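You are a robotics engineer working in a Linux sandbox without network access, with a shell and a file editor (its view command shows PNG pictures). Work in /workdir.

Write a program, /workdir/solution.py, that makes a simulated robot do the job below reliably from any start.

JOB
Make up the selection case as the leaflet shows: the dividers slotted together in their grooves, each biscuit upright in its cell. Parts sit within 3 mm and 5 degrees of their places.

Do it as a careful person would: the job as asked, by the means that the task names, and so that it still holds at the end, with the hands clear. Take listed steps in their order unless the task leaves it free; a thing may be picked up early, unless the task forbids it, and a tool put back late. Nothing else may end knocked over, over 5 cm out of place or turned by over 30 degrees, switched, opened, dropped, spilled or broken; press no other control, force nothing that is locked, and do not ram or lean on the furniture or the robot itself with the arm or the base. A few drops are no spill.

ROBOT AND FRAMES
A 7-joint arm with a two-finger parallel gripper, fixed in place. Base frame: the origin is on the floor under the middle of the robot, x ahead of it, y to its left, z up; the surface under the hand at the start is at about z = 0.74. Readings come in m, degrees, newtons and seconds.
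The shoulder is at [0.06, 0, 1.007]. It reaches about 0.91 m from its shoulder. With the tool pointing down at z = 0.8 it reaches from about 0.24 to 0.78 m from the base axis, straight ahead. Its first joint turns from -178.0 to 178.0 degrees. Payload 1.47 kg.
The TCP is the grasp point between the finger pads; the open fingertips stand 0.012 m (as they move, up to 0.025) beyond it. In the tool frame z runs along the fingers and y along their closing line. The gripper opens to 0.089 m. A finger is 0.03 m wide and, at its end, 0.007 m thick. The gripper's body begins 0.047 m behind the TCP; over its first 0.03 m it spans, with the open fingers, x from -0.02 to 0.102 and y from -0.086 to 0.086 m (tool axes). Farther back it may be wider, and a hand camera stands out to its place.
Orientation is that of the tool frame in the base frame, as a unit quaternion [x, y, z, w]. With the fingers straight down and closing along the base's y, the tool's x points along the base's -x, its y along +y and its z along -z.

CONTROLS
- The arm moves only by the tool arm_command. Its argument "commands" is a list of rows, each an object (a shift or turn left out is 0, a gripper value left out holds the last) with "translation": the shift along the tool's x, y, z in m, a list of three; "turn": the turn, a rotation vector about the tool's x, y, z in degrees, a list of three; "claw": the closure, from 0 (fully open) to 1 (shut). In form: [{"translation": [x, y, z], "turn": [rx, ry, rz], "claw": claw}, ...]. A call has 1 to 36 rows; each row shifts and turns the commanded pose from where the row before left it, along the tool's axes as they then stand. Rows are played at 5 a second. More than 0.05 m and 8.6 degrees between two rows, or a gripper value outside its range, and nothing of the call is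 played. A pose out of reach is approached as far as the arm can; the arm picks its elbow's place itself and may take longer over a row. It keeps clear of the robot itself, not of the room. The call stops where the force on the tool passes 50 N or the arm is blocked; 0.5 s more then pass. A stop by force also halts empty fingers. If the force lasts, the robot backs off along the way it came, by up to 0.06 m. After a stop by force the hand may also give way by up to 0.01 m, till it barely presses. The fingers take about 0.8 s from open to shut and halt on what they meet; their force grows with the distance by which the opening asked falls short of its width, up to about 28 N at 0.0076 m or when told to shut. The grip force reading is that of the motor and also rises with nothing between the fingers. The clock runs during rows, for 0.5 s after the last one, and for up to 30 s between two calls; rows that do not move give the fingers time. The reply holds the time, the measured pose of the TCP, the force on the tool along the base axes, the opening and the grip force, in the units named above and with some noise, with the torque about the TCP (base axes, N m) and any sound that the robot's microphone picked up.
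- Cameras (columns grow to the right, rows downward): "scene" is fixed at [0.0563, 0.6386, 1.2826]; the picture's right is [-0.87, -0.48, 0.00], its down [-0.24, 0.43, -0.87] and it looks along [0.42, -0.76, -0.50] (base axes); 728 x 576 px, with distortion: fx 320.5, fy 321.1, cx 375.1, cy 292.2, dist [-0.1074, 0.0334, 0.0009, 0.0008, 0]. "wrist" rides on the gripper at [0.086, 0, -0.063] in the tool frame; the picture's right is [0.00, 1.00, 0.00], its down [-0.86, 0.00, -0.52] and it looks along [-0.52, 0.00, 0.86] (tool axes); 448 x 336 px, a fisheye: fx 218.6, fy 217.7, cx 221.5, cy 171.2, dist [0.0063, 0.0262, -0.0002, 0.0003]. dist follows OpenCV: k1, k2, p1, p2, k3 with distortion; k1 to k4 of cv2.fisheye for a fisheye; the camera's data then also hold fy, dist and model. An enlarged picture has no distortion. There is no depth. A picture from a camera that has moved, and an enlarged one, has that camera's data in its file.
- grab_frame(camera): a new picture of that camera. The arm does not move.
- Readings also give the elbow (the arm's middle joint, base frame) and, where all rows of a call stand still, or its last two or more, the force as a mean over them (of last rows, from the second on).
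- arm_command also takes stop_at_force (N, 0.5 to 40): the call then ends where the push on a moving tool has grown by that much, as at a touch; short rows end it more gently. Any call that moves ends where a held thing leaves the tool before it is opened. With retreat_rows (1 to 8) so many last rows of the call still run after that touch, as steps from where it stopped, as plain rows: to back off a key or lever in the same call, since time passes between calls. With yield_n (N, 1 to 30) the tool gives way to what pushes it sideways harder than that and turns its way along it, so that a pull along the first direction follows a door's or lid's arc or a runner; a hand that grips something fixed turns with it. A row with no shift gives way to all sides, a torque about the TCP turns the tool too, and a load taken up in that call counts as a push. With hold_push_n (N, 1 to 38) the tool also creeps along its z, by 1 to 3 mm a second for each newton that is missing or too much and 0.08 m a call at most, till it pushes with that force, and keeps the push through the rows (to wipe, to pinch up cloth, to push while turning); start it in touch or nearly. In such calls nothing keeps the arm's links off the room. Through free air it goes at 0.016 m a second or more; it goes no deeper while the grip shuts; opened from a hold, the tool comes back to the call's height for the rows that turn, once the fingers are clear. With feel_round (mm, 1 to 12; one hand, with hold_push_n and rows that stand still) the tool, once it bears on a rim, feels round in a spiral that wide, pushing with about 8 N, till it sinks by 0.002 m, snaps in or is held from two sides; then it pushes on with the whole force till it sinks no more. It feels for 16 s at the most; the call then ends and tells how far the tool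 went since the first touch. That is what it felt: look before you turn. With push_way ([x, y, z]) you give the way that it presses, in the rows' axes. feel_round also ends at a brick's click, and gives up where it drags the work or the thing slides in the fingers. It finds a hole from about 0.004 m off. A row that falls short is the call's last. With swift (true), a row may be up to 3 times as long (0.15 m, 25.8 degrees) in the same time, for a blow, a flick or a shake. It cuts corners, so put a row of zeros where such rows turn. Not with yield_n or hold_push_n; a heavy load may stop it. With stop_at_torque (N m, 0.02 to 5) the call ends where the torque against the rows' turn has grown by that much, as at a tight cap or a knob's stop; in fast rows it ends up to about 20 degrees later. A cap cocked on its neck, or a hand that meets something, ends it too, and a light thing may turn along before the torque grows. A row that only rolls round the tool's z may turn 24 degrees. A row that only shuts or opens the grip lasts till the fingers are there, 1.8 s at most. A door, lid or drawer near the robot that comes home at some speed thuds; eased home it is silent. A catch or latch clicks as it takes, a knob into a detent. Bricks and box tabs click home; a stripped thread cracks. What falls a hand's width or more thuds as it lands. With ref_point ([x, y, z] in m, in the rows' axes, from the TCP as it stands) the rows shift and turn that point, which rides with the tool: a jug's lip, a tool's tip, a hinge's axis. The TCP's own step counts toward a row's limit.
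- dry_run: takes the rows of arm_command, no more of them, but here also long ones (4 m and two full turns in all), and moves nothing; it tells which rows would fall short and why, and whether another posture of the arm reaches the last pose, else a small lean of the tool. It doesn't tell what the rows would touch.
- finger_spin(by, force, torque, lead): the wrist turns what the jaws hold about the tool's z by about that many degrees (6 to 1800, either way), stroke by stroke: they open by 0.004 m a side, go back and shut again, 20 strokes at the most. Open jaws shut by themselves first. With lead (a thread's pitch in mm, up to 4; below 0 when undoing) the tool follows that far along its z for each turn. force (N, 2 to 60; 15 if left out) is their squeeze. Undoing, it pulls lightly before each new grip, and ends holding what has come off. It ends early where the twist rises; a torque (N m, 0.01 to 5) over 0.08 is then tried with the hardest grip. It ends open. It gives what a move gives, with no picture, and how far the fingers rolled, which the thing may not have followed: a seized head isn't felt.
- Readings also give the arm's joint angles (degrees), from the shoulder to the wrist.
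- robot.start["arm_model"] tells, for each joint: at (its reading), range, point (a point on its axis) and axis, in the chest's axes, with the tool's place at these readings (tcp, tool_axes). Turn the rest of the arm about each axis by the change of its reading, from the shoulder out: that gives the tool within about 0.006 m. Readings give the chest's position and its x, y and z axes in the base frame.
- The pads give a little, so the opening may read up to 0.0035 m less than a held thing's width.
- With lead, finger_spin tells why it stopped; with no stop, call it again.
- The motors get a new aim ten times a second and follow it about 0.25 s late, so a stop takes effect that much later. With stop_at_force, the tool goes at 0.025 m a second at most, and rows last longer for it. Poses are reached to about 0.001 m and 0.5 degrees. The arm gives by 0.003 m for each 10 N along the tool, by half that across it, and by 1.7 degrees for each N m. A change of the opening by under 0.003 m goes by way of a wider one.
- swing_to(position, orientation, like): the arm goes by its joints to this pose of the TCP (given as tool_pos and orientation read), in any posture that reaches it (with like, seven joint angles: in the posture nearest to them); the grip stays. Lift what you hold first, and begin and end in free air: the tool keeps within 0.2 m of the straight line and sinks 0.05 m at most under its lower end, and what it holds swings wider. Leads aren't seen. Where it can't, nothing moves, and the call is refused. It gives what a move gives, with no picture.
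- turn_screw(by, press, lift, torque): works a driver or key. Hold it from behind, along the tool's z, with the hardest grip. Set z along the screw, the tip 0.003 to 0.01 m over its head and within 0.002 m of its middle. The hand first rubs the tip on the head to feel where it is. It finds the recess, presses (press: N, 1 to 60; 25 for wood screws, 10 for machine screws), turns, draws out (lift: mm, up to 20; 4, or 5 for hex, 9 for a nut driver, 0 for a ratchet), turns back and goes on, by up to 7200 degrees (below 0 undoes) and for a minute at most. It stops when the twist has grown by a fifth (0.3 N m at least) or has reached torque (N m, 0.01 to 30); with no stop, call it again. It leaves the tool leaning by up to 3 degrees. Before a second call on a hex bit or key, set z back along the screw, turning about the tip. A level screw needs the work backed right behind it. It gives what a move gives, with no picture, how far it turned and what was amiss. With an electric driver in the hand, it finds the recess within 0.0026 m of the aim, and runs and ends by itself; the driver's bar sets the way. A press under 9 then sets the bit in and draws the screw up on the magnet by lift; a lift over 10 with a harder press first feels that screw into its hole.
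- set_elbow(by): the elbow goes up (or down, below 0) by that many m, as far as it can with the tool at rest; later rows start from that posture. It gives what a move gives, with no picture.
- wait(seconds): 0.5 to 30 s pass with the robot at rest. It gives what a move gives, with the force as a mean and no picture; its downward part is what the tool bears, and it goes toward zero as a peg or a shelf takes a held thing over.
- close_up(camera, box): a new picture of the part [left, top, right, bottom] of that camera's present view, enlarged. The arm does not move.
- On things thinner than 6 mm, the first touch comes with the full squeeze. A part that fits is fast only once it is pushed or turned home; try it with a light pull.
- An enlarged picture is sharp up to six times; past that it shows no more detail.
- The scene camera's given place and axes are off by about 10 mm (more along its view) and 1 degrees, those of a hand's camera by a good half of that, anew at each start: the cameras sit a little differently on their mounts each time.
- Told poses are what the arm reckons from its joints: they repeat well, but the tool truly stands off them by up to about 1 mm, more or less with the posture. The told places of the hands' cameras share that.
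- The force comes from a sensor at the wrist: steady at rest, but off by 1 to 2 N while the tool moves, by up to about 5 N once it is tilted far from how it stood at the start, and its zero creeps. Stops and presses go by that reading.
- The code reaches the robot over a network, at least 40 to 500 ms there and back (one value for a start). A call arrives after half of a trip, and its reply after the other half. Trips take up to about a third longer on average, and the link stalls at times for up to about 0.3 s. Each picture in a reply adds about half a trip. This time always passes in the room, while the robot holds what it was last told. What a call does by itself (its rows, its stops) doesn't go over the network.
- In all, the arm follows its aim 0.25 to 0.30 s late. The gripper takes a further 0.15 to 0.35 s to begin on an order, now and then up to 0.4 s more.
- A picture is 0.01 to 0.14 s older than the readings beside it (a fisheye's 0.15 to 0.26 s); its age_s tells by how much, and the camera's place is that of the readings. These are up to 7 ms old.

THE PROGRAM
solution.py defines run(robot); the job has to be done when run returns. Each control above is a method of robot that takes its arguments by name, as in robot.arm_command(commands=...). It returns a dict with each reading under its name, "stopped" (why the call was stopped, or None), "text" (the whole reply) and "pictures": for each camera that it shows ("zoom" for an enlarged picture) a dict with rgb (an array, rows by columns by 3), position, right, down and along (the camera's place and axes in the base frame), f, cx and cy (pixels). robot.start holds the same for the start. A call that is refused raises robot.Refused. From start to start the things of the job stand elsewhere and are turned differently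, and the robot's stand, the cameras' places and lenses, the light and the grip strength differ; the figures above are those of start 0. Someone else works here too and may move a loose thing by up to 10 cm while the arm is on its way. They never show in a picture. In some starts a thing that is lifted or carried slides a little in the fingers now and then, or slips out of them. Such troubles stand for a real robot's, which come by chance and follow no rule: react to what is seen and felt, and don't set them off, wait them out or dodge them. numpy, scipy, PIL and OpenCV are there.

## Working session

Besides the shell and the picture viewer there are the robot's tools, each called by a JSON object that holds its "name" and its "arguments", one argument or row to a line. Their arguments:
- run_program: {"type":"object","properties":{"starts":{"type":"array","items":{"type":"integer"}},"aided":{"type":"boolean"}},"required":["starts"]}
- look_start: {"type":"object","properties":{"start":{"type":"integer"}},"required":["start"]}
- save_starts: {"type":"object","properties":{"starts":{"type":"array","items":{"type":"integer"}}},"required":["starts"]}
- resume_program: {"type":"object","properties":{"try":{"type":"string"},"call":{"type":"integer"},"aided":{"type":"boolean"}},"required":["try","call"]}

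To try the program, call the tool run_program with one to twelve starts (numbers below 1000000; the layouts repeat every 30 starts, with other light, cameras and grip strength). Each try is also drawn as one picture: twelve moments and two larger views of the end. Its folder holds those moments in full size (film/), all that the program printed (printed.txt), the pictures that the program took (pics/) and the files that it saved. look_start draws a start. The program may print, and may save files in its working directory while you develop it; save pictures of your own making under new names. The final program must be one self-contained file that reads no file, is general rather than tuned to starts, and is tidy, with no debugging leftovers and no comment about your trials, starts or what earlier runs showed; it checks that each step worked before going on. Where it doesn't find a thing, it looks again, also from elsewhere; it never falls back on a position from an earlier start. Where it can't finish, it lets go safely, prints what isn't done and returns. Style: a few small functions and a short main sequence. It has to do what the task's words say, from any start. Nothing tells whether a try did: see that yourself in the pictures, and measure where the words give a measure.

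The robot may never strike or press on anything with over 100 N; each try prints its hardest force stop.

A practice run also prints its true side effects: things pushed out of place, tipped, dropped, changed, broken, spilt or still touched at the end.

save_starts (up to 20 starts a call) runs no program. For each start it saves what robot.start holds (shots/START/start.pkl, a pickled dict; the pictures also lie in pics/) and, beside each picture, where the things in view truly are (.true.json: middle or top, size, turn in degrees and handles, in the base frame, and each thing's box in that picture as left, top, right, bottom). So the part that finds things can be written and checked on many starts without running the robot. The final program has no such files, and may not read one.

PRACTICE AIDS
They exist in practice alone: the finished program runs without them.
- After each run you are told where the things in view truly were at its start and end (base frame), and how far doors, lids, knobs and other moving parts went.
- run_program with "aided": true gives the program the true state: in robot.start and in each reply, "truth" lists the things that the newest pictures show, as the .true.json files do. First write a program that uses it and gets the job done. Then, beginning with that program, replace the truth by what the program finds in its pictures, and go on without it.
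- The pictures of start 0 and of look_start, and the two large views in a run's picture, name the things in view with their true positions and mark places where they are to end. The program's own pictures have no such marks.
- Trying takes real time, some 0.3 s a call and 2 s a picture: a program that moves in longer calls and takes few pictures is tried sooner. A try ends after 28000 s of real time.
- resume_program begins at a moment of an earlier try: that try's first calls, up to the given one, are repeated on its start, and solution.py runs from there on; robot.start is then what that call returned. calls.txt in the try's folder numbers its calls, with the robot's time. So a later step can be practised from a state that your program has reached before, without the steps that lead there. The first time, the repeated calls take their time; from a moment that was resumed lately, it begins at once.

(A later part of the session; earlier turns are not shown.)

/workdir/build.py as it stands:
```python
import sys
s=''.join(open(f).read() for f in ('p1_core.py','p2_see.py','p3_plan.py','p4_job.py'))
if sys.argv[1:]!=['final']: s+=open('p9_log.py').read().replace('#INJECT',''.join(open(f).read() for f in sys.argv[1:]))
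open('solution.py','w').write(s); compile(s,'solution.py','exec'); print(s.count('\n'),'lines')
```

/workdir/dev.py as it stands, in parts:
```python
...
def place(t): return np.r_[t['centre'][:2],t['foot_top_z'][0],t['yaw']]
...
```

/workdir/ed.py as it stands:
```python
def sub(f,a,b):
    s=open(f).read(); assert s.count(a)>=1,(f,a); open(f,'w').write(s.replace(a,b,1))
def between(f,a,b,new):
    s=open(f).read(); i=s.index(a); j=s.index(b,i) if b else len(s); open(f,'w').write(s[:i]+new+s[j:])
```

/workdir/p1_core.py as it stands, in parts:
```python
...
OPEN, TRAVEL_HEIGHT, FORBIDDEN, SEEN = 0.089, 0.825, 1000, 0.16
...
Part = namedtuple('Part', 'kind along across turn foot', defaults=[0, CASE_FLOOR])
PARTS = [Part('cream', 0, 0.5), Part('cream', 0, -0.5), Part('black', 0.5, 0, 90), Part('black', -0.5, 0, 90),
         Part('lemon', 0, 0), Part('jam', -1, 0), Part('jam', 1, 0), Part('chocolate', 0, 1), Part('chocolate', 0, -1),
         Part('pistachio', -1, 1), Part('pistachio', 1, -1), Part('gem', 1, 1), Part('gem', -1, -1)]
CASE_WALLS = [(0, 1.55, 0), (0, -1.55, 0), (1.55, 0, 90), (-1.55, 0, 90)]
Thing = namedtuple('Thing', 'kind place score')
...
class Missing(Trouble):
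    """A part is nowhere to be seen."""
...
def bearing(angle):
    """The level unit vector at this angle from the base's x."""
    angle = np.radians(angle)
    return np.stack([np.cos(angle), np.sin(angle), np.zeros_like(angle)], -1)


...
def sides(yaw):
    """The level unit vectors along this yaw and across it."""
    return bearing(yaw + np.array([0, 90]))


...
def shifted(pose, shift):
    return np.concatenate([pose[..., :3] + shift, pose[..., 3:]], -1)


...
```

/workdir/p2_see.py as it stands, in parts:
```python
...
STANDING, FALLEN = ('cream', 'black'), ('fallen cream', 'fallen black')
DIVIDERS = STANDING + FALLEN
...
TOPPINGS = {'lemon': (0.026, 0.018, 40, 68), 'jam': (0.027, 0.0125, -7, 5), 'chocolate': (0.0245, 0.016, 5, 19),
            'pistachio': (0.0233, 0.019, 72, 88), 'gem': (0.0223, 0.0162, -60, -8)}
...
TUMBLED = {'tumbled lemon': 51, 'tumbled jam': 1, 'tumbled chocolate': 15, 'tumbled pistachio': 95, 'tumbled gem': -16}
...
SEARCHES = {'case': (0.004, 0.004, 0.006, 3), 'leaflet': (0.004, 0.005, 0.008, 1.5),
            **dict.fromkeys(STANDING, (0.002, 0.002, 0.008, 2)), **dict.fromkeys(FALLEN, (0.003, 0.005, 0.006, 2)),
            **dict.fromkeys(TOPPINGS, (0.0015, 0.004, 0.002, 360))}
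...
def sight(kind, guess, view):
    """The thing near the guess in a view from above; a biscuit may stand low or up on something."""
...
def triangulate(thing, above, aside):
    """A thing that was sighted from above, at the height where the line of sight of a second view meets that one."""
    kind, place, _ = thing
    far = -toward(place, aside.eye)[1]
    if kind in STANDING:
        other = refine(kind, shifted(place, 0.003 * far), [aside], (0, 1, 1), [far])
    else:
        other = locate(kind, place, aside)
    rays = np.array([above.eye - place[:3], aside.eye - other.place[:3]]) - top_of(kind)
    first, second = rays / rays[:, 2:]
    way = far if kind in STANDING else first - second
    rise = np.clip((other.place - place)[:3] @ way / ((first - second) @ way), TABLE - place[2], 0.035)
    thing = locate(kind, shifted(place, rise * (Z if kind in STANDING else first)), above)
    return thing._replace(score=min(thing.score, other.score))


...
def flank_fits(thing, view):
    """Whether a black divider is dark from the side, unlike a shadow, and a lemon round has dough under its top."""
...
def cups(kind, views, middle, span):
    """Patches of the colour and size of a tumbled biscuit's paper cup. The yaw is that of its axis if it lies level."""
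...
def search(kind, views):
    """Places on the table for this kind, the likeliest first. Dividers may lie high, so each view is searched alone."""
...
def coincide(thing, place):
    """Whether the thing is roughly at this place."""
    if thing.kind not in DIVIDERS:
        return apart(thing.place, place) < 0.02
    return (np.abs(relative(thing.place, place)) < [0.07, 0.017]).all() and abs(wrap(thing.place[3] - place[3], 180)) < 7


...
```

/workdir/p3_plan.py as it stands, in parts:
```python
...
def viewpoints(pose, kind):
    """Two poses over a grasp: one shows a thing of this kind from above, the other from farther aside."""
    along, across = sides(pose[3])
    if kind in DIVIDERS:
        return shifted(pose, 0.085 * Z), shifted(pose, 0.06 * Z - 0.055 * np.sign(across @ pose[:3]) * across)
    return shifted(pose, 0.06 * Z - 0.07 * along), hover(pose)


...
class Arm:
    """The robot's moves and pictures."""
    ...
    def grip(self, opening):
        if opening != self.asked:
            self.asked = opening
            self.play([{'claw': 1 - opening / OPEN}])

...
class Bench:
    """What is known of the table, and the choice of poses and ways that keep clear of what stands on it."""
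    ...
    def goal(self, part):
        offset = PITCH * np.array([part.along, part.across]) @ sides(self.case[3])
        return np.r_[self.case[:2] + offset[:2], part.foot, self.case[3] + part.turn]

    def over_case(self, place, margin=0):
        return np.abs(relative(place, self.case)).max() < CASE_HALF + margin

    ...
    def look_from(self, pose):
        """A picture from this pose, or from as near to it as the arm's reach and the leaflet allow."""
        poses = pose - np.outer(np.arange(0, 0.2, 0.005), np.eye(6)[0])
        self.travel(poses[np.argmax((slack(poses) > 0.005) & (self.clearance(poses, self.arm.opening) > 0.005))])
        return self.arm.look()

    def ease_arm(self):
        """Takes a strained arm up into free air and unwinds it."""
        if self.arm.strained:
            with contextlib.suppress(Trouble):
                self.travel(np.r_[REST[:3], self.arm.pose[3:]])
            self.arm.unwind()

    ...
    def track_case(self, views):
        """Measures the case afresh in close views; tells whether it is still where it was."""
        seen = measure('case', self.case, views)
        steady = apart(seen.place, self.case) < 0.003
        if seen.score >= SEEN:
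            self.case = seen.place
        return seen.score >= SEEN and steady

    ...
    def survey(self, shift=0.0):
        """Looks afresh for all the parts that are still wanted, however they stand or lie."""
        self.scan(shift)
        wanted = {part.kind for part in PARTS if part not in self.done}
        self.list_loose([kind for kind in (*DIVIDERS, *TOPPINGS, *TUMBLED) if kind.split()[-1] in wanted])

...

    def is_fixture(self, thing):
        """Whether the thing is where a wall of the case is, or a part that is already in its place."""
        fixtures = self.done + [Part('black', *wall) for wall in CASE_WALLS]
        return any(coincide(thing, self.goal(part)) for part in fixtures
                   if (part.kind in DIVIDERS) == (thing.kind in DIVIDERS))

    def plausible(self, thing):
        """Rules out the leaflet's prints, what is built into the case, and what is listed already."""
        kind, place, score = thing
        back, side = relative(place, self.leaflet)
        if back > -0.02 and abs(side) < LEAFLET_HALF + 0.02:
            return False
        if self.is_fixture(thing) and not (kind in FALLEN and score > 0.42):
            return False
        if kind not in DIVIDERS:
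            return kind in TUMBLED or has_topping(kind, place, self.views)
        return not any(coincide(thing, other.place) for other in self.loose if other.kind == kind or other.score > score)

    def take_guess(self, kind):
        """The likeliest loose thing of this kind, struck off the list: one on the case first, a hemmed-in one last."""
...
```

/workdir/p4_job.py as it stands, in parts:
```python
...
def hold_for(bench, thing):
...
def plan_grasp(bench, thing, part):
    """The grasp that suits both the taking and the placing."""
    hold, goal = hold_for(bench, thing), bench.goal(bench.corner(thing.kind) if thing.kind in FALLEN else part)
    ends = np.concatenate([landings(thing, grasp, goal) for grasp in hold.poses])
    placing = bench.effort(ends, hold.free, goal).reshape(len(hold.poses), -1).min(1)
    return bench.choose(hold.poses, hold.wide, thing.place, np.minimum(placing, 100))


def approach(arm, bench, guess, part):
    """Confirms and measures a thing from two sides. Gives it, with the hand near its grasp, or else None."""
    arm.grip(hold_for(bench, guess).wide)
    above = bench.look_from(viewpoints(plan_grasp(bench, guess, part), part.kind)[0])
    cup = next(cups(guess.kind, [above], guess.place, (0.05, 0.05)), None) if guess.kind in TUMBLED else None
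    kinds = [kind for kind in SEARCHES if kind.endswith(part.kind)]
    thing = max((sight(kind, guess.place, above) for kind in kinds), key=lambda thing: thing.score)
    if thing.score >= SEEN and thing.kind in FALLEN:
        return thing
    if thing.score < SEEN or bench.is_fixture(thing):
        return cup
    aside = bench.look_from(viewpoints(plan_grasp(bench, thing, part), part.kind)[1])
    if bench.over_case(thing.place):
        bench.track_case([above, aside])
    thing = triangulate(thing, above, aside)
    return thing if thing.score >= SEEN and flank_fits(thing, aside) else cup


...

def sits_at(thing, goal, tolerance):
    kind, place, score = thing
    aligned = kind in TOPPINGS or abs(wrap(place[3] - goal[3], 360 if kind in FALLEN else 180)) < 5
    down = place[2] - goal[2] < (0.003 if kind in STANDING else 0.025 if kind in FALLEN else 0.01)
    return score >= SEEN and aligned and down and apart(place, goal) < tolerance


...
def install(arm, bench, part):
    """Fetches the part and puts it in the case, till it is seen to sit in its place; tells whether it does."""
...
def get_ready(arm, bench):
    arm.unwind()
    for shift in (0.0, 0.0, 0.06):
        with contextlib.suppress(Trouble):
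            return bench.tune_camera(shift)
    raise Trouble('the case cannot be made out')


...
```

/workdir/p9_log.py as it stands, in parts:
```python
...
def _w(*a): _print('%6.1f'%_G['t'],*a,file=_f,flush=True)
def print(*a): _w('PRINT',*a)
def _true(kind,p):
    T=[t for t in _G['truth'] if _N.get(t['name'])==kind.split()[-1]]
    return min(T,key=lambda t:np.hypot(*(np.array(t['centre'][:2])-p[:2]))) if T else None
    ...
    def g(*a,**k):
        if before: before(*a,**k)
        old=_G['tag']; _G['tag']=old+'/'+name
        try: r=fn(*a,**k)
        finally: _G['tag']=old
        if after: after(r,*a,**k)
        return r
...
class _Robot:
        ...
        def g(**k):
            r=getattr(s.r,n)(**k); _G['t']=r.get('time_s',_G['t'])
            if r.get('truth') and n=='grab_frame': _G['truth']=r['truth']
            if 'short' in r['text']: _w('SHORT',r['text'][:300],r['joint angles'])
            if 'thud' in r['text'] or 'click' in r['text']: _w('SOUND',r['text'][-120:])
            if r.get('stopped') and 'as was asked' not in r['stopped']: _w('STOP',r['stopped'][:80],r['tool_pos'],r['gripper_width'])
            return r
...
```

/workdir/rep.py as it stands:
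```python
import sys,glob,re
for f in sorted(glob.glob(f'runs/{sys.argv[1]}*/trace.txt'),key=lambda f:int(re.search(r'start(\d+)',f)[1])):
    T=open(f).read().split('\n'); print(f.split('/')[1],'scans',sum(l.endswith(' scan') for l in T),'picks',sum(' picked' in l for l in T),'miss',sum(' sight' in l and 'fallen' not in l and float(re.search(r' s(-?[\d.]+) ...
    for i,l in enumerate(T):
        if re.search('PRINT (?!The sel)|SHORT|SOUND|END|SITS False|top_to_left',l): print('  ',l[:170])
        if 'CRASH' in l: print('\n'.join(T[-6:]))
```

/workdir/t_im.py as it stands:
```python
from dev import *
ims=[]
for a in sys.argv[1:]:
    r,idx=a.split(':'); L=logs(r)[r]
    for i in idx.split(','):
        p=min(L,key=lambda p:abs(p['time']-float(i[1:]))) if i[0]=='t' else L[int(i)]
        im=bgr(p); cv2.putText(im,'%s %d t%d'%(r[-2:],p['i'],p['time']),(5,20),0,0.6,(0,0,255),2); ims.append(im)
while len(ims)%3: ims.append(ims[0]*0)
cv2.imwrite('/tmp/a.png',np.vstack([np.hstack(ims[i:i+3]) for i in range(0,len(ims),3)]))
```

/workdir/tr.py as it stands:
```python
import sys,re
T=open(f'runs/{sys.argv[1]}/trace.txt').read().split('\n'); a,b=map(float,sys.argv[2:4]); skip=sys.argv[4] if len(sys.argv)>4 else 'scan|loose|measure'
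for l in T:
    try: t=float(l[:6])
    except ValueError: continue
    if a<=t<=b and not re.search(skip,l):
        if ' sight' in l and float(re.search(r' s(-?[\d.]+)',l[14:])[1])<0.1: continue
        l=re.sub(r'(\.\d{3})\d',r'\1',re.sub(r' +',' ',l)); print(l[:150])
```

```bash
cd /workdir && python3 rep.py 026 | grep -v "injected\|SOUND" | sed 's/ biscuit for place//; s/top_to_left //; s/  */ /g; s/dyaw [-0-9.]* //' | cut -c1-110; grep -h DROPPED runs/026*/trace.txt | grep -v "0.75[0-9]\], [-0-9.]*, 0," | cut -c1-90
```

```text
026_start121 scans 13 picks 23 miss 3
 54.3 PRINT cream divider for place (0, 0.5): stopped in row 7: the held thing left the tool; the commanded po
 391.0 CUP tumbled jam [0.4419 0.1466 0.742 0. ] s0.20 err [ 2.9 -1.4 2. ] tilt 180
 438.1 CUP tumbled jam [ 0.5238 0.016 0.742 -178.1006] s0.20 err [-12.2 -2. 4. ] tilt 82
 825.2 PRINT gem (1, 1): stopped in row 5: the held thing left the tool; the commanded pose is now the measure
 951.8 END [0.2 0.9 0.9 0.2 0. 1.3 1.1 0.9 1.2 1.3 1. 0.6 0.5] tilt 0.0 cpu 96
026_start122 scans 13 picks 27 miss 3
 691.6 SITS False pistachio [3. 1. 2.9] s0.33
 768.9 CUP tumbled pistachio [ 0.5146 -0.1888 0.742 0. ] s0.20 err [ 0.6 0.2 -2. ] tilt 180
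 806.0 CUP tumbled pistachio [ 0.5854 -0.1355 0.74 -178.1683] s0.20 err [-8.6 -0.5 2. ] tilt 105
 813.9 PRINT pistachio (1, -1): the fingers did not get hold of it
 835.9 CUP tumbled pistachio [ 0.5901 -0.1348 0.742 177.0027] s0.20 err [-3.9 0.2 4. ] tilt 105
 1111.9 SITS False gem [-7.5 -0.2 -0.7] s0.28
 1160.6 END [0.8 0.6 0.9 0.5 1. 0.4 0.4 0.7 1.2 1.5 1.6 0.9 0.9] tilt 0.0 cpu 84
026_start125 scans 13 picks 23 miss 0
 490.7 SITS False jam [3.6 0.8 0.6] s0.36
 597.4 PRINT chocolate (0, 1): the fingers did not get hold of it
 660.6 SITS False chocolate [2.7 0.5 2.7] s0.35
 872.3 SITS False pistachio [2.8 1.3 1.6] s0.29
 1005.2 PRINT pistachio (1, -1): it is not to be found within reach
 1200.6 PRINT Not done: pistachio (1, -1)
 1200.6 END [ 0. 0. 0. 0. 0. 1. 1. 0. 1. 0. 175.4 1. 0. ] tilt 0.0 cpu 92
026_start128 scans 20 picks 26 miss 9
 54.9 PRINT cream divider for place (0, 0.5): stopped in row 9: the held thing left the tool; the commanded po
 543.9 PRINT jam (-1, 0): the fingers did not get hold of it
 584.2 PRINT jam (-1, 0): the fingers did not get hold of it
 622.5 PRINT jam (-1, 0): the fingers did not get hold of it
 1045.0 CUP tumbled pistachio [ 0.4458 0.1089 0.742 -91.2395] s0.20 err [0.8 3.9 2. ] tilt 82
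 1084.3 CUP tumbled pistachio [0.5517 0.0958 0.742 0. ] s0.20 err [-0.3 -1.2 -4. ] tilt 180
 1120.4 CUP tumbled pistachio [ 0.6703 0.0904 0.74 177.9705] s0.20 err [-7.7 0.4 11. ] tilt 82
 1343.6 SITS False pistachio [-1.7 -1.5 0. ] s0.26
 1343.6 SITS False gem [2. 1.1 0. ] s0.27
 1360.1 END [0.5 0.5 0.5 0.5 2. 1. 1. 0.9 2.3 0.9 1.3 1.9 2.3] tilt 1.0 cpu 169
026_start132 scans 21 picks 22 miss 5
 445.2 SITS False jam [4.1 0.5 1.4] s0.30
 459.1 PRINT jam (1, 0): the fingers did not get hold of it
 485.4 SITS False jam [ 4.2 -1.1 1.5] s0.28
 509.0 PRINT jam (1, 0): stopped in row 4: the held thing left the tool; the commanded pose is now the measure
 536.1 SITS False jam [ 1.1 -8.7 1.3] s0.29
 548.8 PRINT jam (1, 0): stopped in row 1: the held thing left the tool; the commanded pose is now the measure
 577.1 SITS False jam [ 0.9 -6.1 0.1] s0.29
 589.9 PRINT jam (1, 0): the fingers did not get hold of it
 616.9 SITS False jam [ 1.2 -3.8 1.1] s0.31
 629.5 PRINT jam (1, 0): the fingers did not get hold of it
 655.2 SITS False jam [ 0.9 -3.4 0.8] s0.29
 667.6 PRINT jam (1, 0): the fingers did not get hold of it
 694.5 SITS False jam [ 1.2 -2.3 -0.2] s0.30
 1054.7 SITS False pistachio [3.7 0.4 1.9] s0.31
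 1213.5 PRINT gem (-1, -1): it is not to be found within reach
 1227.4 SITS False chocolate [ 1.5 10.3 0. ] s-0.03
 1296.6 PRINT chocolate (0, 1): it is not to be found within reach
 1299.8 PRINT Not done: chocolate (0, 1), gem biscuit for place (-1, -1)
 1299.8 END [ 0.1 0.1 1. 1. 1. 1.6 2.1 0.8 1.1 0.2 0.2 1.1 137.4] tilt 0.0 cpu 139
026_start135 scans 17 picks 19 miss 4
 391.6 PRINT jam (1, 0): it is not to be found within reach
 419.4 PRINT chocolate (0, 1): stopped in row 5: the held thing left the tool; the commanded pose is now the m
 638.9 PRINT pistachio (1, -1): stopped in row 5: the held thing left the tool; the commanded pose is now the 
 839.9 SITS False lemon [0.2 0.4 0. ] s0.06
 905.2 PRINT lemon (0, 0): it is not to be found within reach
 908.4 PRINT Not done: lemon (0, 0), jam biscuit for place (1, 0)
 908.4 END [ 0.1 1. 0.1 0.1 1.4 1.3 80.6 1.3 1. 0.8 0.2 1.2 0.9] tilt 25.0 cpu 112
 337.3 DROPPED 3 ([0.439, 0.148, 0.753], -148.0, 180, [0.74, 0.767])
 405.7 DROPPED 7 ([0.536, 0.018, 0.763], -53.0, 82, [0.738, 0.789])
 637.7 DROPPED 9 ([0.574, -0.11, 0.76], -20.0, 9, [0.743, 0.777])
 935.8 DROPPED 3 ([0.574, -0.084, 0.761], 111.0, 22, [0.739, 0.784])
1059.3 DROPPED 6 ([0.684, -0.076, 0.759], 104.0, 20, [0.738, 0.78])
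 425.2 DROPPED 9 ([0.607, 0.179, 0.784], -54.0, 8, [0.767, 0.801])
 812.7 DROPPED 3 ([0.569, 0.052, 0.761], 16.0, 10, [0.743, 0.778])
1118.2 DROPPED 2 ([0.498, 0.16, 0.783], 117.0, 0, [0.77, 0.797])
 942.7 DROPPED 8 ([0.445, 0.105, 0.765], 178.0, 82, [0.74, 0.791])
1059.8 DROPPED 8 ([0.552, 0.097, 0.759], -130.0, 180, [0.746, 0.773])
 828.6 DROPPED 6 ([0.561, 0.052, 0.783], -21.0, 0, [0.77, 0.797])
 995.0 DROPPED 8 ([0.62, -0.05, 0.761], -40.0, 12, [0.742, 0.78])
1110.0 DROPPED 8 ([0.538, 0.087, 0.786], 146.0, 0, [0.773, 0.8])
 338.0 DROPPED 10 ([0.582, 0.2, 0.786], -146.0, 25, [0.762, 0.81])
 496.9 DROPPED 4 ([0.608, -0.048, 0.784], -28.0, 0, [0.771, 0.798])
```

```bash
cd /workdir && python3 tr.py 026_start125 895 1006 'scan|measure' | cut -c1-220; grep -h " loose" runs/026_start125/trace.txt | grep -o "pis([^ ]*" | tr '\n' ' '; echo; python3 tr.py 026_start128 500 660 'scan|measure|loose' | cut -c1-150; python3 tr.py 026_start132 440 670 'scan|measure|loose|sight' | cut -c1-150
```

```text
 897.2 lower [-0.2 0.1 1.8] [0.7, -0.2, 1.1]
 897.2 stood [-0.2 0.1 1.8]
 902.9 sight 124 pistachio [0.530 0.145 0.746 0. ] s0.46 err [-0.8 -0.5 0. ] dyaw -0.0 tilt 0
 905.6 tri 125 pistachio [0.530 0.146 0.749 0. ] s0.29 err [-0.6 0.1 3.2] dyaw -0.0 tilt 0
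 905.6 SITS True pistachio [0.6 1.3 3.2] s0.29
 905.6 INSTALL ('pistachio', 1, -1, 0, 0.746)
 912.1 sight 126 pistachio [ 0.850 -0.169 0.742 0. ] s0.38 err [-1.7 0.2 2. ] dyaw -0.0 tilt 0
 914.9 tri 127 pistachio [ 0.850 -0.169 0.74 0. ] s0.09 err [-1.4 0.5 0. ] dyaw -0.0 tilt 0
 930.5 loose pis(0.85,-0.17)0.44 gem(0.42,-0.05)0.51 gem(0.44,0.19)0.49 tumled(0.42,-0.05)0.20
 940.2 sight 132 pistachio [ 0.850 -0.169 0.742 0. ] s0.38 err [-1.7 0.4 2. ] dyaw -0.0 tilt 0
 943.2 tri 133 pistachio [ 0.850 -0.169 0.74 0. ] s0.12 err [-1.4 0.3 0. ] dyaw -0.0 tilt 0
 964.9 UNWIND [ 0.5 -0.1 1.02 89.92 14.94 0.01] [-63.3, -2.4, 42.4, 109.9, 15.9, 77.8, -115.1]
 967.2 loose pis(0.85,-0.17)0.41 gem(0.42,-0.05)0.51 gem(0.44,0.19)0.51
 974.3 sight 138 pistachio [ 0.850 -0.169 0.742 0. ] s0.39 err [-1.9 0.4 2. ] dyaw -0.0 tilt 0
 977.4 tri 139 pistachio [ 0.850 -0.169 0.74 0. ] s0.14 err [-1.6 0.4 0. ] dyaw -0.0 tilt 0
 992.8 loose pis(0.85,-0.17)0.41 gem(0.42,-0.05)0.51 gem(0.44,0.19)0.51
1002.4 sight 144 pistachio [ 0.850 -0.17 0.742 0. ] s0.40 err [-1.8 0. 2. ] dyaw -0.0 tilt 0
1005.2 tri 145 pistachio [ 0.850 -0.17 0.74 0. ] s0.12 err [-1.5 0. 0. ] dyaw -0.0 tilt 0
1005.2 PRINT pistachio biscuit for place (1, -1): it is not to be found within reach
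1005.2 INSTALL ('gem', 1, 1, 0, 0.746)
pis(0.67,0.03)0.52 pis(0.85,-0.17)0.44 pis(0.67,0.03)0.52 pis(0.85,-0.17)0.44 pis(0.67,0.03)0.51 pis(0.85,-0.17)0.45 pis(0.67,0.03)0.52 pis(0.85,-0.17)0.45 pis(0.67,0.03)0.51 pis(0.85,-0.17)0.44 pis(0.67,0.03)0.51 pis(0.85,-0.17)0.42 pis(0.67,0.03)0.50 pis(0.85,-0.17)0.44 pis(0.57,0.05)0.55 pis(0.85,-0.17)0.45 pis(0.85,-0.17)0.44 pis(0.85,-0.17)0.41 pis(0.85,-0.17)0.41 pis(0.85,-0.17)0.43 pis(0.85,-0.17)0.43 
 500.1 picked [ 0.676 0.105 0.778 89.919 0.081 -0.080] 0.04 13.4
 504.6 DROPPED 9 ([0.428, 0.097, 0.759], 17.0, 0, [0.746, 0.773])
 504.6 PRINT jam biscuit for place (-1, 0): injected drop
 529.1 sight 79 jam [0.428 0.098 0.755 0. ] s0.41 err [0.5 1.5 9. ] dyaw -0.0 tilt 0
 531.1 tri 80 jam [0.428 0.097 0.747 0. ] s0.29 err [-0. 0.3 1.5] dyaw -0.0 tilt 0
 538.0 lower [0.9 0.3 5.8] [0.4, -0.5, 0.6]
 543.9 PRINT jam biscuit for place (-1, 0): the fingers did not get hold of it
 546.6 UNWIND [ 0.5 -0.1 1.02 89.11 0. -0.16] [-39.5, -5.9, 25.4, 114.1, 2.7, 71.0, -104.1]
 571.2 sight 85 jam [0.430 0.099 0.755 0. ] s0.41 err [0.5 2.2 9. ] dyaw -0.0 tilt 0
 573.1 tri 86 jam [0.430 0.098 0.748 0. ] s0.28 err [0.3 1.1 2.8] dyaw -0.0 tilt 0
 578.4 lower [-0.6 -0.4 5.6] [-0.2, -0.4, 1.2]
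 584.2 PRINT jam biscuit for place (-1, 0): the fingers did not get hold of it
 608.1 sight 91 jam [0.432 0.099 0.755 0. ] s0.41 err [0.6 2. 9. ] dyaw -0.0 tilt 0
 610.0 tri 92 jam [0.432 0.097 0.747 0. ] s0.28 err [0.5 0.7 1.9] dyaw -0.0 tilt 0
 616.8 lower [ 1.3 -0.1 6. ] [-0.2, -0.5, 1.1]
 622.5 PRINT jam biscuit for place (-1, 0): the fingers did not get hold of it
 645.6 sight 97 jam [0.436 0.099 0.755 0. ] s0.40 err [0.7 1.2 9. ] dyaw -0.0 tilt 0
 647.5 tri 98 jam [0.436 0.098 0.747 0. ] s0.28 err [0.4 0.1 1.7] dyaw -0.0 tilt 0
 653.2 lower [-0.3 0.3 0.1] [0.5, -0.5, 0.1]
 656.8 picked [ 0.436 0.100 0.788 89.351 -0.080 -0.081] 0.038 13.8
 445.2 tri 68 jam [0.596 0.162 0.747 0. ] s0.30 err [-1. 0.9 1.4] dyaw -0.0 tilt 0
 445.2 SITS False jam [4.1 0.5 1.4] s0.30
 452.7 lower [ 0.4 -0.1 4.8] [0.0, 0.0, 0.3]
 459.1 PRINT jam biscuit for place (1, 0): the fingers did not get hold of it
 485.4 tri 74 jam [0.597 0.163 0.747 0. ] s0.28 err [-0.9 1.3 1.5] dyaw -0.0 tilt 0
 485.4 SITS False jam [ 4.2 -1.1 1.5] s0.28
 493.1 lower [1.1 0. 3.2] [-0.5, -0.5, 0.8]
 498.0 picked [ 0.597 0.160 0.791 91.782 -0.084 -0.241] 0.036 15.0
 507.2 STOP stopped in row 4: the held thing left the tool; the commanded pose is now the me [0.595, 0.157, 0.815] 0.029
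 536.1 tri 82 jam [0.604 0.160 0.747 0. ] s0.29 err [-1.3 1.4 1.3] dyaw -0.0 tilt 0
 536.1 SITS False jam [ 1.1 -8.7 1.3] s0.29
 543.6 lower [ 0.5 -0.8 5.5] [-0.4, 0.0, 1.1]
 547.0 STOP stopped in row 1: the held thing left the tool; the commanded pose is now the me [0.603, 0.158, 0.797] 0.032
 577.1 tri 88 jam [0.602 0.160 0.746 0. ] s0.29 err [-0.7 1.4 0.1] dyaw -0.0 tilt 0
 577.1 SITS False jam [ 0.9 -6.1 0.1] s0.29
 583.4 lower [1.4 0.1 5.4] [-0.2, -0.2, 0.5]
 589.9 PRINT jam biscuit for place (1, 0): the fingers did not get hold of it
 616.9 tri 94 jam [0.6 0.160 0.747 0. ] s0.31 err [-1. 1.3 1.1] dyaw -0.0 tilt 0
 616.9 SITS False jam [ 1.2 -3.8 1.1] s0.31
 623.1 lower [ 1.3 -0.1 4.9] [-1.2, -0.4, 1.3]
 629.5 PRINT jam biscuit for place (1, 0): the fingers did not get hold of it
 655.2 tri 100 jam [0.599 0.160 0.746 0. ] s0.29 err [-1.3 1.1 0.8] dyaw -0.0 tilt 0
 655.2 SITS False jam [ 0.9 -3.4 0.8] s0.29
 661.4 lower [ 1.3 -0.6 5. ] [-1.0, -0.4, 0.4]
 667.6 PRINT jam biscuit for place (1, 0): the fingers did not get hold of it
```

```bash
cd /workdir && python3 t_im.py 026_start125:126,127,145 026_start132:t1150,t1225 026_start135:t837; grep " loose" runs/026_start135/trace.txt | awk '$1>340 && $1<400' | cut -c1-130;  grep " loose" runs/026_start132/trace.txt | awk '$1>1110 && $1<1220' | cut -c1-130
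```

```text
 348.5 loose jam(0.58,0.19)0.60 cho(0.78,-0.08)0.46 cho(0.57,-0.20)0.40 pis(0.60,-0.05)0.52 pis(0.67,-0.05)0.49 gem(0.67,0.04)0.51
 374.3 loose cho(0.78,-0.08)0.39 cho(0.57,-0.20)0.37 pis(0.60,-0.05)0.54 pis(0.67,-0.05)0.51 gem(0.41,0.17)0.50 gem(0.67,0.04)0.49
 391.6 loose cho(0.57,-0.20)0.42 cho(0.78,-0.08)0.40 pis(0.60,-0.05)0.53 pis(0.67,-0.05)0.51 gem(0.41,0.17)0.51 gem(0.67,0.04)0.49
1123.3 loose gem(0.81,-0.10)0.47 tumled(0.80,-0.10)0.20
1184.9 loose 
1199.1 loose 
1213.5 loose 
```

View /tmp/a.png

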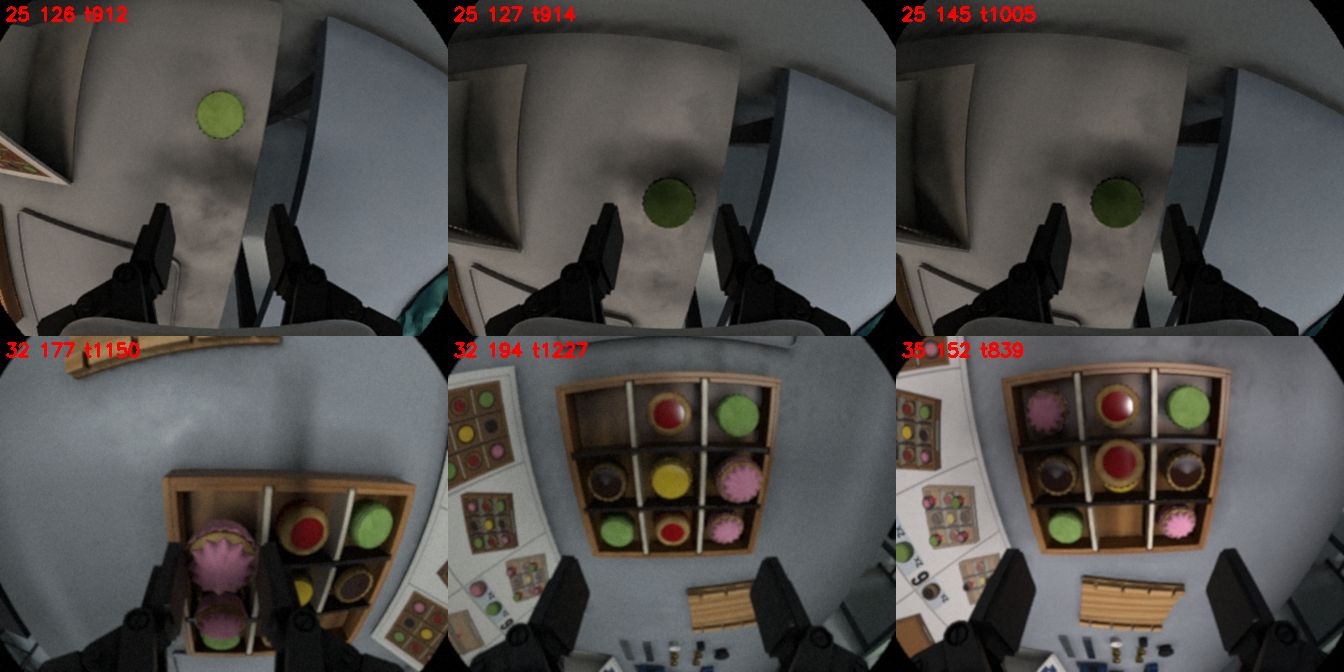

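```bash
cd /workdir && cat > t_sc.py <<'E'
import glob,re,collections,sys,numpy as np
D=collections.defaultdict(list)
for f in sorted(sum((glob.glob(f'runs/{b}*/trace.txt') for b in sys.argv[1:]),[])):
    for l in open(f):
        m=re.search(r' (sight|tri|measure) (\d+) (?:\w+ )?(case|cream|black|lemon|jam|chocolate|pistachio|gem) \[.*?\] s(-?[\d.]+) err \[(.*?)\].*tilt (\d+)',l)
        if m and 'fallen' not in l:
            e=np.array(m[5].split(),float)
            if np.hypot(*e[:2])<6 and int(m[6])<5: D[m[3],m[1]].append((float(m[4]),f[5:8]+f.split('start')[1].split('/')[0].rjust(4,'_')+':'+m[2]))
for k in sorted(D):
    v=sorted(D[k]); print(*k,len(v),'med',v[len(v)//2][0],*['%.2f@%s'%x for x in v[:4]])
E
python3 t_sc.py 023 024 025 026
```

```text
black sight 112 med 0.41 0.31@023__91:28 0.31@023__94:28 0.32@023__90:22 0.32@024__37:28
black tri 112 med 0.41 0.29@023__91:29 0.30@023__94:29 0.30@024__31:29 0.30@026_132:29
case measure 1044 med 0.4 0.14@023_100:3 0.15@023__98:3 0.17@023__94:3 0.18@026_125:3
chocolate measure 63 med 0.4 0.28@024__34:107 0.29@024_108:91 0.31@026_128:213 0.32@023__98:85
chocolate sight 149 med 0.6 0.00@026_132:195 0.00@026_132:210 0.37@025_120:50 0.40@025_136:21
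chocolate tri 146 med 0.45 0.19@024__32:51 0.27@024__31:55 0.30@023__95:55 0.30@024__32:57
cream sight 116 med 0.39 0.18@024_108:16 0.23@024_108:10 0.25@023__98:16 0.25@024__34:18
cream tri 115 med 0.39 0.20@024_108:17 0.23@024_108:11 0.24@023__98:17 0.25@024__34:19
gem measure 62 med 0.27 0.20@024__37:85 0.20@026_135:152 0.21@023__91:85 0.21@023__94:93
gem sight 145 med 0.38 0.22@025_123:58 0.24@025_136:57 0.26@025_127:69 0.26@026_128:216
gem tri 145 med 0.27 0.21@023__96:81 0.22@024__41:98 0.23@023_101:81 0.23@025_123:59
jam measure 63 med 0.36 0.26@023__96:87 0.27@024__34:107 0.27@026_135:152 0.28@026_132:194
jam sight 154 med 0.41 0.35@026_132:43 0.35@026_132:50 0.35@026_132:56 0.36@023__90:44
jam tri 153 med 0.34 0.24@026_128:102 0.26@025_134:14 0.26@026_132:110 0.26@026_132:57
lemon measure 30 med 0.46 0.06@026_135:152 0.39@025_131:73 0.40@025_123:69 0.42@024__37:85
lemon sight 78 med 0.46 0.00@026_135:153 0.39@023__97:30 0.39@024__31:30 0.40@023__98:30
lemon tri 75 med 0.4 0.21@026_128:67 0.27@023__98:31 0.28@023__99:31 0.29@025_123:26
pistachio measure 63 med 0.34 0.25@024_108:91 0.26@026_128:213 0.27@024__60:87 0.29@023__98:85
pistachio sight 148 med 0.43 0.21@026_122:128 0.22@026_128:180 0.23@025_123:35 0.26@025_127:43
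pistachio tri 148 med 0.27 0.09@026_125:127 0.12@026_125:133 0.12@026_125:145 0.14@026_125:139
```

```bash
cd /workdir && python3 t_im.py 024_start108:16,10 023_start98:16 024_start32:51 023_start96:81 026_start128:67; grep -h " measure" runs/02[3-6]*/trace.txt | grep " case " | awk '$3>7' | grep -v " scan " | grep -o " s[0-9.-]* " | sort | head -12 | tr -d '\n'
```

```text
 s0.24  s0.25  s0.26  s0.26  s0.27  s0.27  s0.27  s0.28  s0.28  s0.28  s0.28  s0.28 
```

View /tmp/a.png

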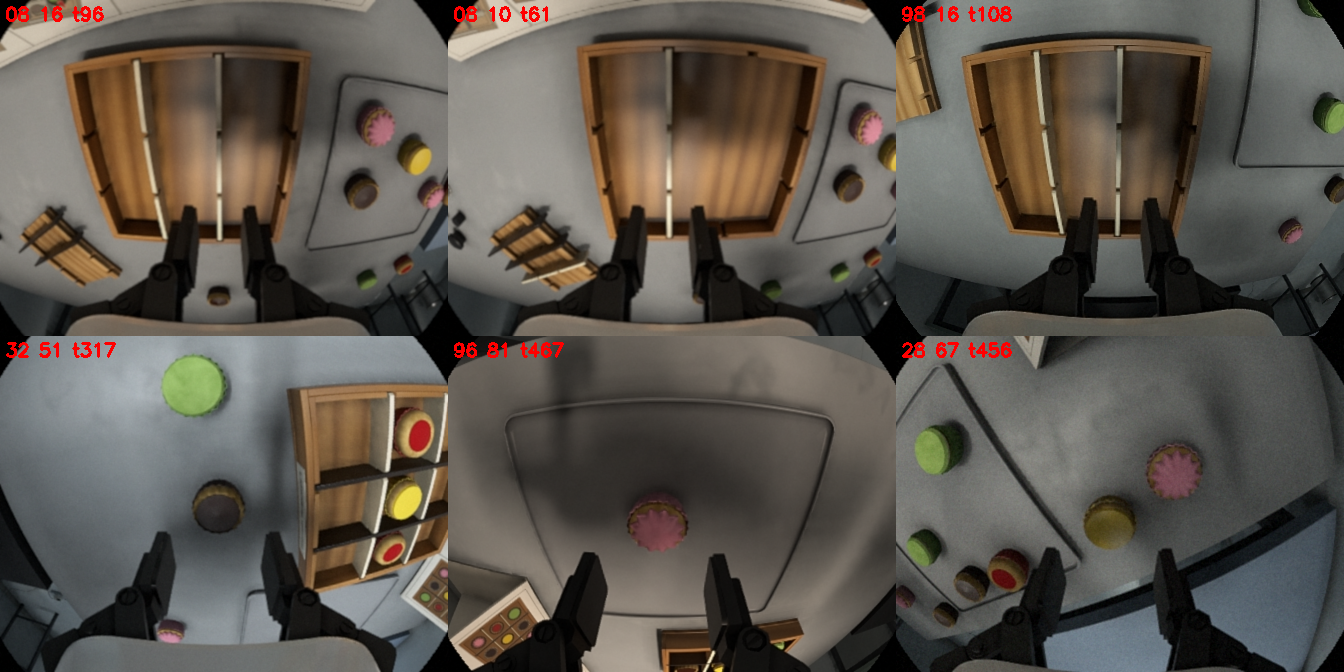

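```bash
cd /workdir && python3 - <<'E'
from ed import *
between('p4_job.py','def approach(','def sits_at(','''def approach(arm, bench, guess, part, sidestep):
    """Confirms and measures a thing from two sides. Gives it, with the hand near its grasp, or else None."""
    def look_at(thing, which):
        pose = viewpoints(plan_grasp(bench, thing, part), part.kind)[which]
        return bench.look_from(shifted(pose, sidestep * bearing(pose[3]) + abs(sidestep) * Z))

    arm.grip(hold_for(bench, guess).wide)
    above = look_at(guess, 0)
    cup = next(cups(guess.kind, [above], guess.place, (0.05, 0.05)), None) if guess.kind in TUMBLED else None
    kinds = [kind for kind in SEARCHES if kind.endswith(part.kind)]
    thing = max((sight(kind, guess.place, above) for kind in kinds), key=lambda thing: thing.score)
    if thing.score >= SEEN and thing.kind in FALLEN:
        return thing
    if thing.score < SEEN or bench.is_fixture(thing):
        return cup
    aside = look_at(thing, 1)
    if bench.over_case(thing.place):
        bench.track_case([above, aside])
    thing = triangulate(thing, above, aside)
    return thing if thing.score >= SEEN and flank_fits(thing, aside) else cup


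def guesses(bench, kind):
    """Where a thing of this kind may be: first as last known, then as fresh looks round the table suggest."""
    for shift, count in ((None, 1), (0.0, 4), (0.075, 6), (-0.075, 8)):
        if shift is not None:
            bench.survey(shift)
        yield from filter(None, (bench.take_guess(kind) for _ in range(count)))


def find(arm, bench, part):
    """Goes to a thing of the part's kind. Glare or shadow can hide it, so a likely place gets several looks."""
    for guess in guesses(bench, part.kind):
        for sidestep in (0, 0.03, -0.03) if guess.score > 0.35 else [0]:
            with contextlib.suppress(OutOfReach):
                thing = approach(arm, bench, guess, part, sidestep)
                if thing:
                    return thing
    raise Missing('it is not to be found within reach')


''')
sub('p2_see.py','min(thing.score, other.score))','min(thing.score, other.score + 0.08 * (kind in TOPPINGS)))')
between('p3_plan.py','    def is_fixture(','    def plausible(','''    def is_fixture(self, thing):
        """Whether the thing may be a wall of the case, or a part that is already in its place."""
        fixtures = self.done + [Part('black', *wall) for wall in CASE_WALLS]
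        alike = STANDING if thing.kind in DIVIDERS else TOPPINGS if thing.kind in TUMBLED else [thing.kind]
        return any(coincide(thing, self.goal(part)) for part in fixtures if part.kind in alike)

''')
E
cat > inj_probe.py <<'E'
def run(robot):
    arm=Arm(robot); bench=Bench(arm); get_ready(arm,bench)
    def probe(g,part):
        o=[]
        for s in (0,0.03,-0.03):
            t=approach(arm,bench,g,part,s); T=_true(g.kind,g.place)
            o.append('%.2f %s'%(t.score,((t.place[:3]-np.r_[T['centre'][:2],T['foot_top_z'][0]])*1e3).round().astype(int)) if t else 'None')
        _w('PRINT',g.kind,*o)
    for part in PARTS[:3]:
        install(arm,bench,part); bench.done.remove(part); probe(Thing(part.kind,bench.goal(part),1),part); bench.done.append(part)
    B=sorted([t for t in bench.loose if t.kind in TOPPINGS and t.score>0.33],key=lambda t:-t.place[0])
    for t in B[:2]+B[-2:]:
        bench.ease_arm(); probe(t,next(p for p in PARTS if p.kind==t.kind))
E
python3 build.py inj_probe.py
```

```text
1180 lines
```

{"name": "run_program", "arguments": {
  "starts": [108,125,98],
  "aided": true
}}

```text
start 108: the program ran to its end; ended at 328 s after 232 calls; force stops 0; side effects: none; picture: runs/027_start108/film.png
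truly, at the start (base frame, m): selection case middle [0.732, 0.205, 0.755], turned -2.0 degrees; cream divider middle [0.504, 0.419, 0.76], turned -61.0 degrees; cream divider middle [0.539, 0.438, 0.76], turned -61.0 degrees; black divider middle [0.574, 0.458, 0.76], turned -61.0 degrees; black divider middle [0.609, 0.477, 0.76], turned -61.0 degrees; iced gem middle [0.67, -0.129, 0.757], turned 1.0 degrees; chocolate cup middle [0.687, 0.013, 0.757], turned -65.0 degrees; pistachio macaron middle [0.463, -0.1, 0.754], turned 55.0 degrees; jam drop middle [0.487, -0.185, 0.754], turned -81.0 degrees; lemon round middle [0.732, -0.055, 0.757], turned 64.0 degrees; jam drop middle [0.667, -0.187, 0.754], turned 81.0 degrees; pistachio macaron middle [0.451, 0.059, 0.754], turned 164.0 degrees; chocolate cup middle [0.466, 0.187, 0.754], turned -15.0 degrees; iced gem middle [0.766, 0.018, 0.757], turned 26.0 degrees; baking tray middle [0.693, -0.052, 0.744], turned -90.0 degrees
truly, at the end (base frame, m): selection case middle [0.731, 0.205, 0.755], turned -2.0 degrees; cream divider middle [0.732, 0.236, 0.758], turned -2.0 degrees; cream divider middle [0.729, 0.175, 0.758], turned -2.0 degrees; black divider middle [0.575, 0.458, 0.76], turned -60.0 degrees; black divider middle [0.762, 0.204, 0.758], turned -92.0 degrees; iced gem middle [0.67, -0.129, 0.757], turned 1.0 degrees; chocolate cup middle [0.687, 0.013, 0.757], turned -65.0 degrees; pistachio macaron middle [0.463, -0.1, 0.754], turned 55.0 degrees; jam drop middle [0.487, -0.185, 0.754], turned -81.0 degrees; lemon round middle [0.732, -0.055, 0.757], turned 64.0 degrees; jam drop middle [0.667, -0.187, 0.754], turned 81.0 degrees; pistachio macaron middle [0.451, 0.059, 0.754], turned 164.0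 degrees; chocolate cup middle [0.466, 0.187, 0.754], turned -15.0 degrees; iced gem middle [0.766, 0.018, 0.757], turned 26.0 degrees; baking tray middle [0.693, -0.052, 0.744], turned -90.0 degrees; divider rack middle [0.558, 0.449, 0.748], turned -60.0 degrees

start 125: the program ran to its end; ended at 303 s after 171 calls; force stops 0; side effects: none; picture: runs/027_start125/film.png
truly, at the start (base frame, m): selection case middle [0.596, 0.208, 0.755], turned -90.0 degrees; cream divider middle [0.468, 0.462, 0.76], turned -97.0 degrees; cream divider middle [0.508, 0.457, 0.76], turned -97.0 degrees; black divider middle [0.548, 0.453, 0.76], turned -97.0 degrees; black divider middle [0.588, 0.448, 0.76], turned -97.0 degrees; iced gem middle [0.439, 0.187, 0.754], turned 117.0 degrees; chocolate cup middle [0.331, 0.026, 0.754], turned 0.0 degrees; pistachio macaron middle [0.852, -0.17, 0.754], turned -107.0 degrees; jam drop middle [0.563, -0.135, 0.757], turned -44.0 degrees; lemon round middle [0.69, -0.106, 0.757], turned -84.0 degrees; jam drop middle [0.363, 0.123, 0.754], turned 131.0 degrees; pistachio macaron middle [0.669, 0.03, 0.757], turned 11.0 degrees; chocolate cup middle [0.521, -0.009, 0.757], turned 5.0 degrees; iced gem middle [0.419, -0.05, 0.754], turned 12.0 degrees; baking tray middle [0.594, -0.045, 0.744], turned -90.0 degrees
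truly, at the end (base frame, m): selection case middle [0.596, 0.208, 0.755], turned -90.0 degrees; cream divider middle [0.565, 0.208, 0.758], turned -90.0 degrees; cream divider middle [0.627, 0.208, 0.758], turned -90.0 degrees; black divider middle [0.595, 0.239, 0.758], turned -180.0 degrees; black divider middle [0.588, 0.448, 0.76], turned -97.0 degrees; iced gem middle [0.439, 0.187, 0.754], turned 117.0 degrees; chocolate cup middle [0.331, 0.026, 0.754], turned 0.0 degrees; pistachio macaron middle [0.852, -0.17, 0.754], turned -107.0 degrees; jam drop middle [0.563, -0.135, 0.757], turned -44.0 degrees; lemon round middle [0.69, -0.106, 0.757], turned -84.0 degrees; jam drop middle [0.363, 0.123, 0.754], turned 131.0 degrees; pistachio macaron middle [0.669, 0.03, 0.757], turned 11.0 degrees; chocolate cup middle [0.521, -0.009, 0.757], turned 5.0 degrees; iced gem middle [0.419, -0.05, 0.754], turned 12.0 degrees; baking tray middle [0.594, -0.045, 0.744], turned -90.0 degrees; divider rack middle [0.528, 0.455, 0.748], turned -97.0 degrees

start 98: the program ran to its end; ended at 250 s after 172 calls; force stops 0; side effects: none; picture: runs/027_start98/film.png
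truly, at the start (base frame, m): selection case middle [0.499, 0.166, 0.755], turned -1.0 degrees; cream divider middle [0.572, 0.399, 0.76], turned -87.0 degrees; cream divider middle [0.612, 0.401, 0.76], turned -87.0 degrees; black divider middle [0.652, 0.402, 0.76], turned -87.0 degrees; black divider middle [0.692, 0.404, 0.76], turned -87.0 degrees; iced gem middle [0.361, -0.14, 0.754], turned 45.0 degrees; chocolate cup middle [0.576, -0.174, 0.757], turned -10.0 degrees; pistachio macaron middle [0.668, -0.053, 0.757], turned -175.0 degrees; jam drop middle [0.642, -0.179, 0.757], turned -66.0 degrees; lemon round middle [0.766, -0.235, 0.754], turned -168.0 degrees; jam drop middle [0.676, 0.105, 0.754], turned 20.0 degrees; pistachio macaron middle [0.552, -0.107, 0.757], turned 165.0 degrees; chocolate cup middle [0.44, -0.203, 0.754], turned 61.0 degrees; iced gem middle [0.817, -0.169, 0.754], turned -87.0 degrees; baking tray middle [0.593, -0.102, 0.744], turned -90.0 degrees; selection leaflet middle [0.863, 0.155, 0.873], turned -89.0 degrees
truly, at the end (base frame, m): selection case middle [0.499, 0.166, 0.755], turned -1.0 degrees; cream divider middle [0.5, 0.196, 0.758], turned -1.0 degrees; cream divider middle [0.499, 0.135, 0.758], turned -1.0 degrees; black divider middle [0.653, 0.403, 0.76], turned -88.0 degrees; black divider middle [0.53, 0.165, 0.758], turned -91.0 degrees; iced gem middle [0.361, -0.14, 0.754], turned 45.0 degrees; chocolate cup middle [0.576, -0.174, 0.757], turned -10.0 degrees; pistachio macaron middle [0.668, -0.053, 0.757], turned -175.0 degrees; jam drop middle [0.642, -0.179, 0.757], turned -66.0 degrees; lemon round middle [0.766, -0.235, 0.754], turned -168.0 degrees; jam drop middle [0.676, 0.105, 0.754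], turned 20.0 degrees; pistachio macaron middle [0.552, -0.107, 0.757], turned 165.0 degrees; chocolate cup middle [0.44, -0.203, 0.754], turned 61.0 degrees; iced gem middle [0.817, -0.169, 0.754], turned -87.0 degrees; baking tray middle [0.593, -0.102, 0.744], turned -90.0 degrees
```

```bash
cd /workdir && python3 rep.py 027 | sed 's/  */ /g; s/PRINT //' | cut -c1-110
```

```text
027_start98 scans 1 picks 3 miss 0
 86.1 cream 0.28 [ 1 -1 1] 0.29 [ 0 -1 1] 0.29 [ 0 -1 1]
 138.0 cream 0.30 [-1 -1 0] 0.28 [-1 -1 1] 0.28 [-1 -2 2]
 190.3 black 0.50 [0 0 1] 0.40 [0 0 1] 0.46 [0 0 1]
 207.0 gem 0.38 [-1 -1 0] 0.30 [-1 -1 0] 0.36 [-1 -1 0]
 220.3 lemon 0.33 [ 0 -2 0] 0.40 [ 0 -1 0] 0.42 [-1 -1 0]
 235.3 chocolate 0.54 [-1 0 0] 0.50 [-1 0 0] 0.57 [-1 0 0]
 248.7 gem 0.34 [-1 0 0] 0.33 [-1 0 0] 0.38 [-1 0 0]
 248.7 END [ 1.1 0.5 0.5 62. 481.8 247. 129.8 409.1 288.8 354.9 189.7 418.4 256.4] tilt 0.0 cpu 20
027_start108 scans 3 picks 5 miss 2
 54.3 cream divider for place (0, 0.5): stopped in row 6: the held thing left the tool; the commanded pose is 
 155.2 cream 0.20 [0 1 1] 0.21 [0 0 1] 0.20 [0 1 1]
 200.6 cream 0.17 [1 0 2] 0.20 [1 0 3] 0.19 [0 0 3]
 279.3 black 0.47 [ 0 2 -1] 0.36 [0 2 0] 0.43 [ 0 2 -2]
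 292.8 gem 0.39 [0 1 1] 0.34 [0 1 0] 0.33 [0 0 1]
 304.1 lemon 0.37 [ 0 1 -1] 0.41 [ 0 1 -1] 0.46 [ 1 0 -2]
 316.4 pistachio 0.32 [ 0 -1 0] 0.30 [0 0 1] 0.37 [ 0 -1 0]
 327.8 pistachio 0.32 [1 0 0] 0.29 [1 0 0] 0.38 [1 0 0]
 327.8 END [ 0.1 1.3 0.1 62. 260. 394.2 409.7 258.1 136.6 304.4 349.6 248.5 161.3] tilt 2.0 cpu 50
027_start125 scans 1 picks 3 miss 0
 105.6 cream 0.38 [1 0 0] 0.36 [1 1 1] 0.46 [1 0 0]
 165.1 cream 0.39 [ 0 -1 0] 0.43 [0 0 2] 0.38 [0 0 1]
 226.7 black 0.37 [2 0 0] 0.41 [ 2 0 -1] 0.39 [2 0 1]
 247.7 pistachio 0.22 [-1 0 0] 0.24 [-1 0 0] 0.30 [-1 0 0]
 265.6 lemon 0.42 [-1 0 -2] 0.32 [1 0 2] 0.41 [-1 0 -3]
 283.9 gem 0.37 [0 0 0] 0.32 [0 0 0] 0.39 [ 0 -1 0]
 301.2 jam 0.38 [0 1 0] 0.28 [1 2 2] 0.42 [0 0 0]
 301.2 END [ 0. 0. 1. 62. 327.8 234.2 275.6 217.4 256.6 178. 240.3 126.3 222.9] tilt 0.0 cpu 20
```

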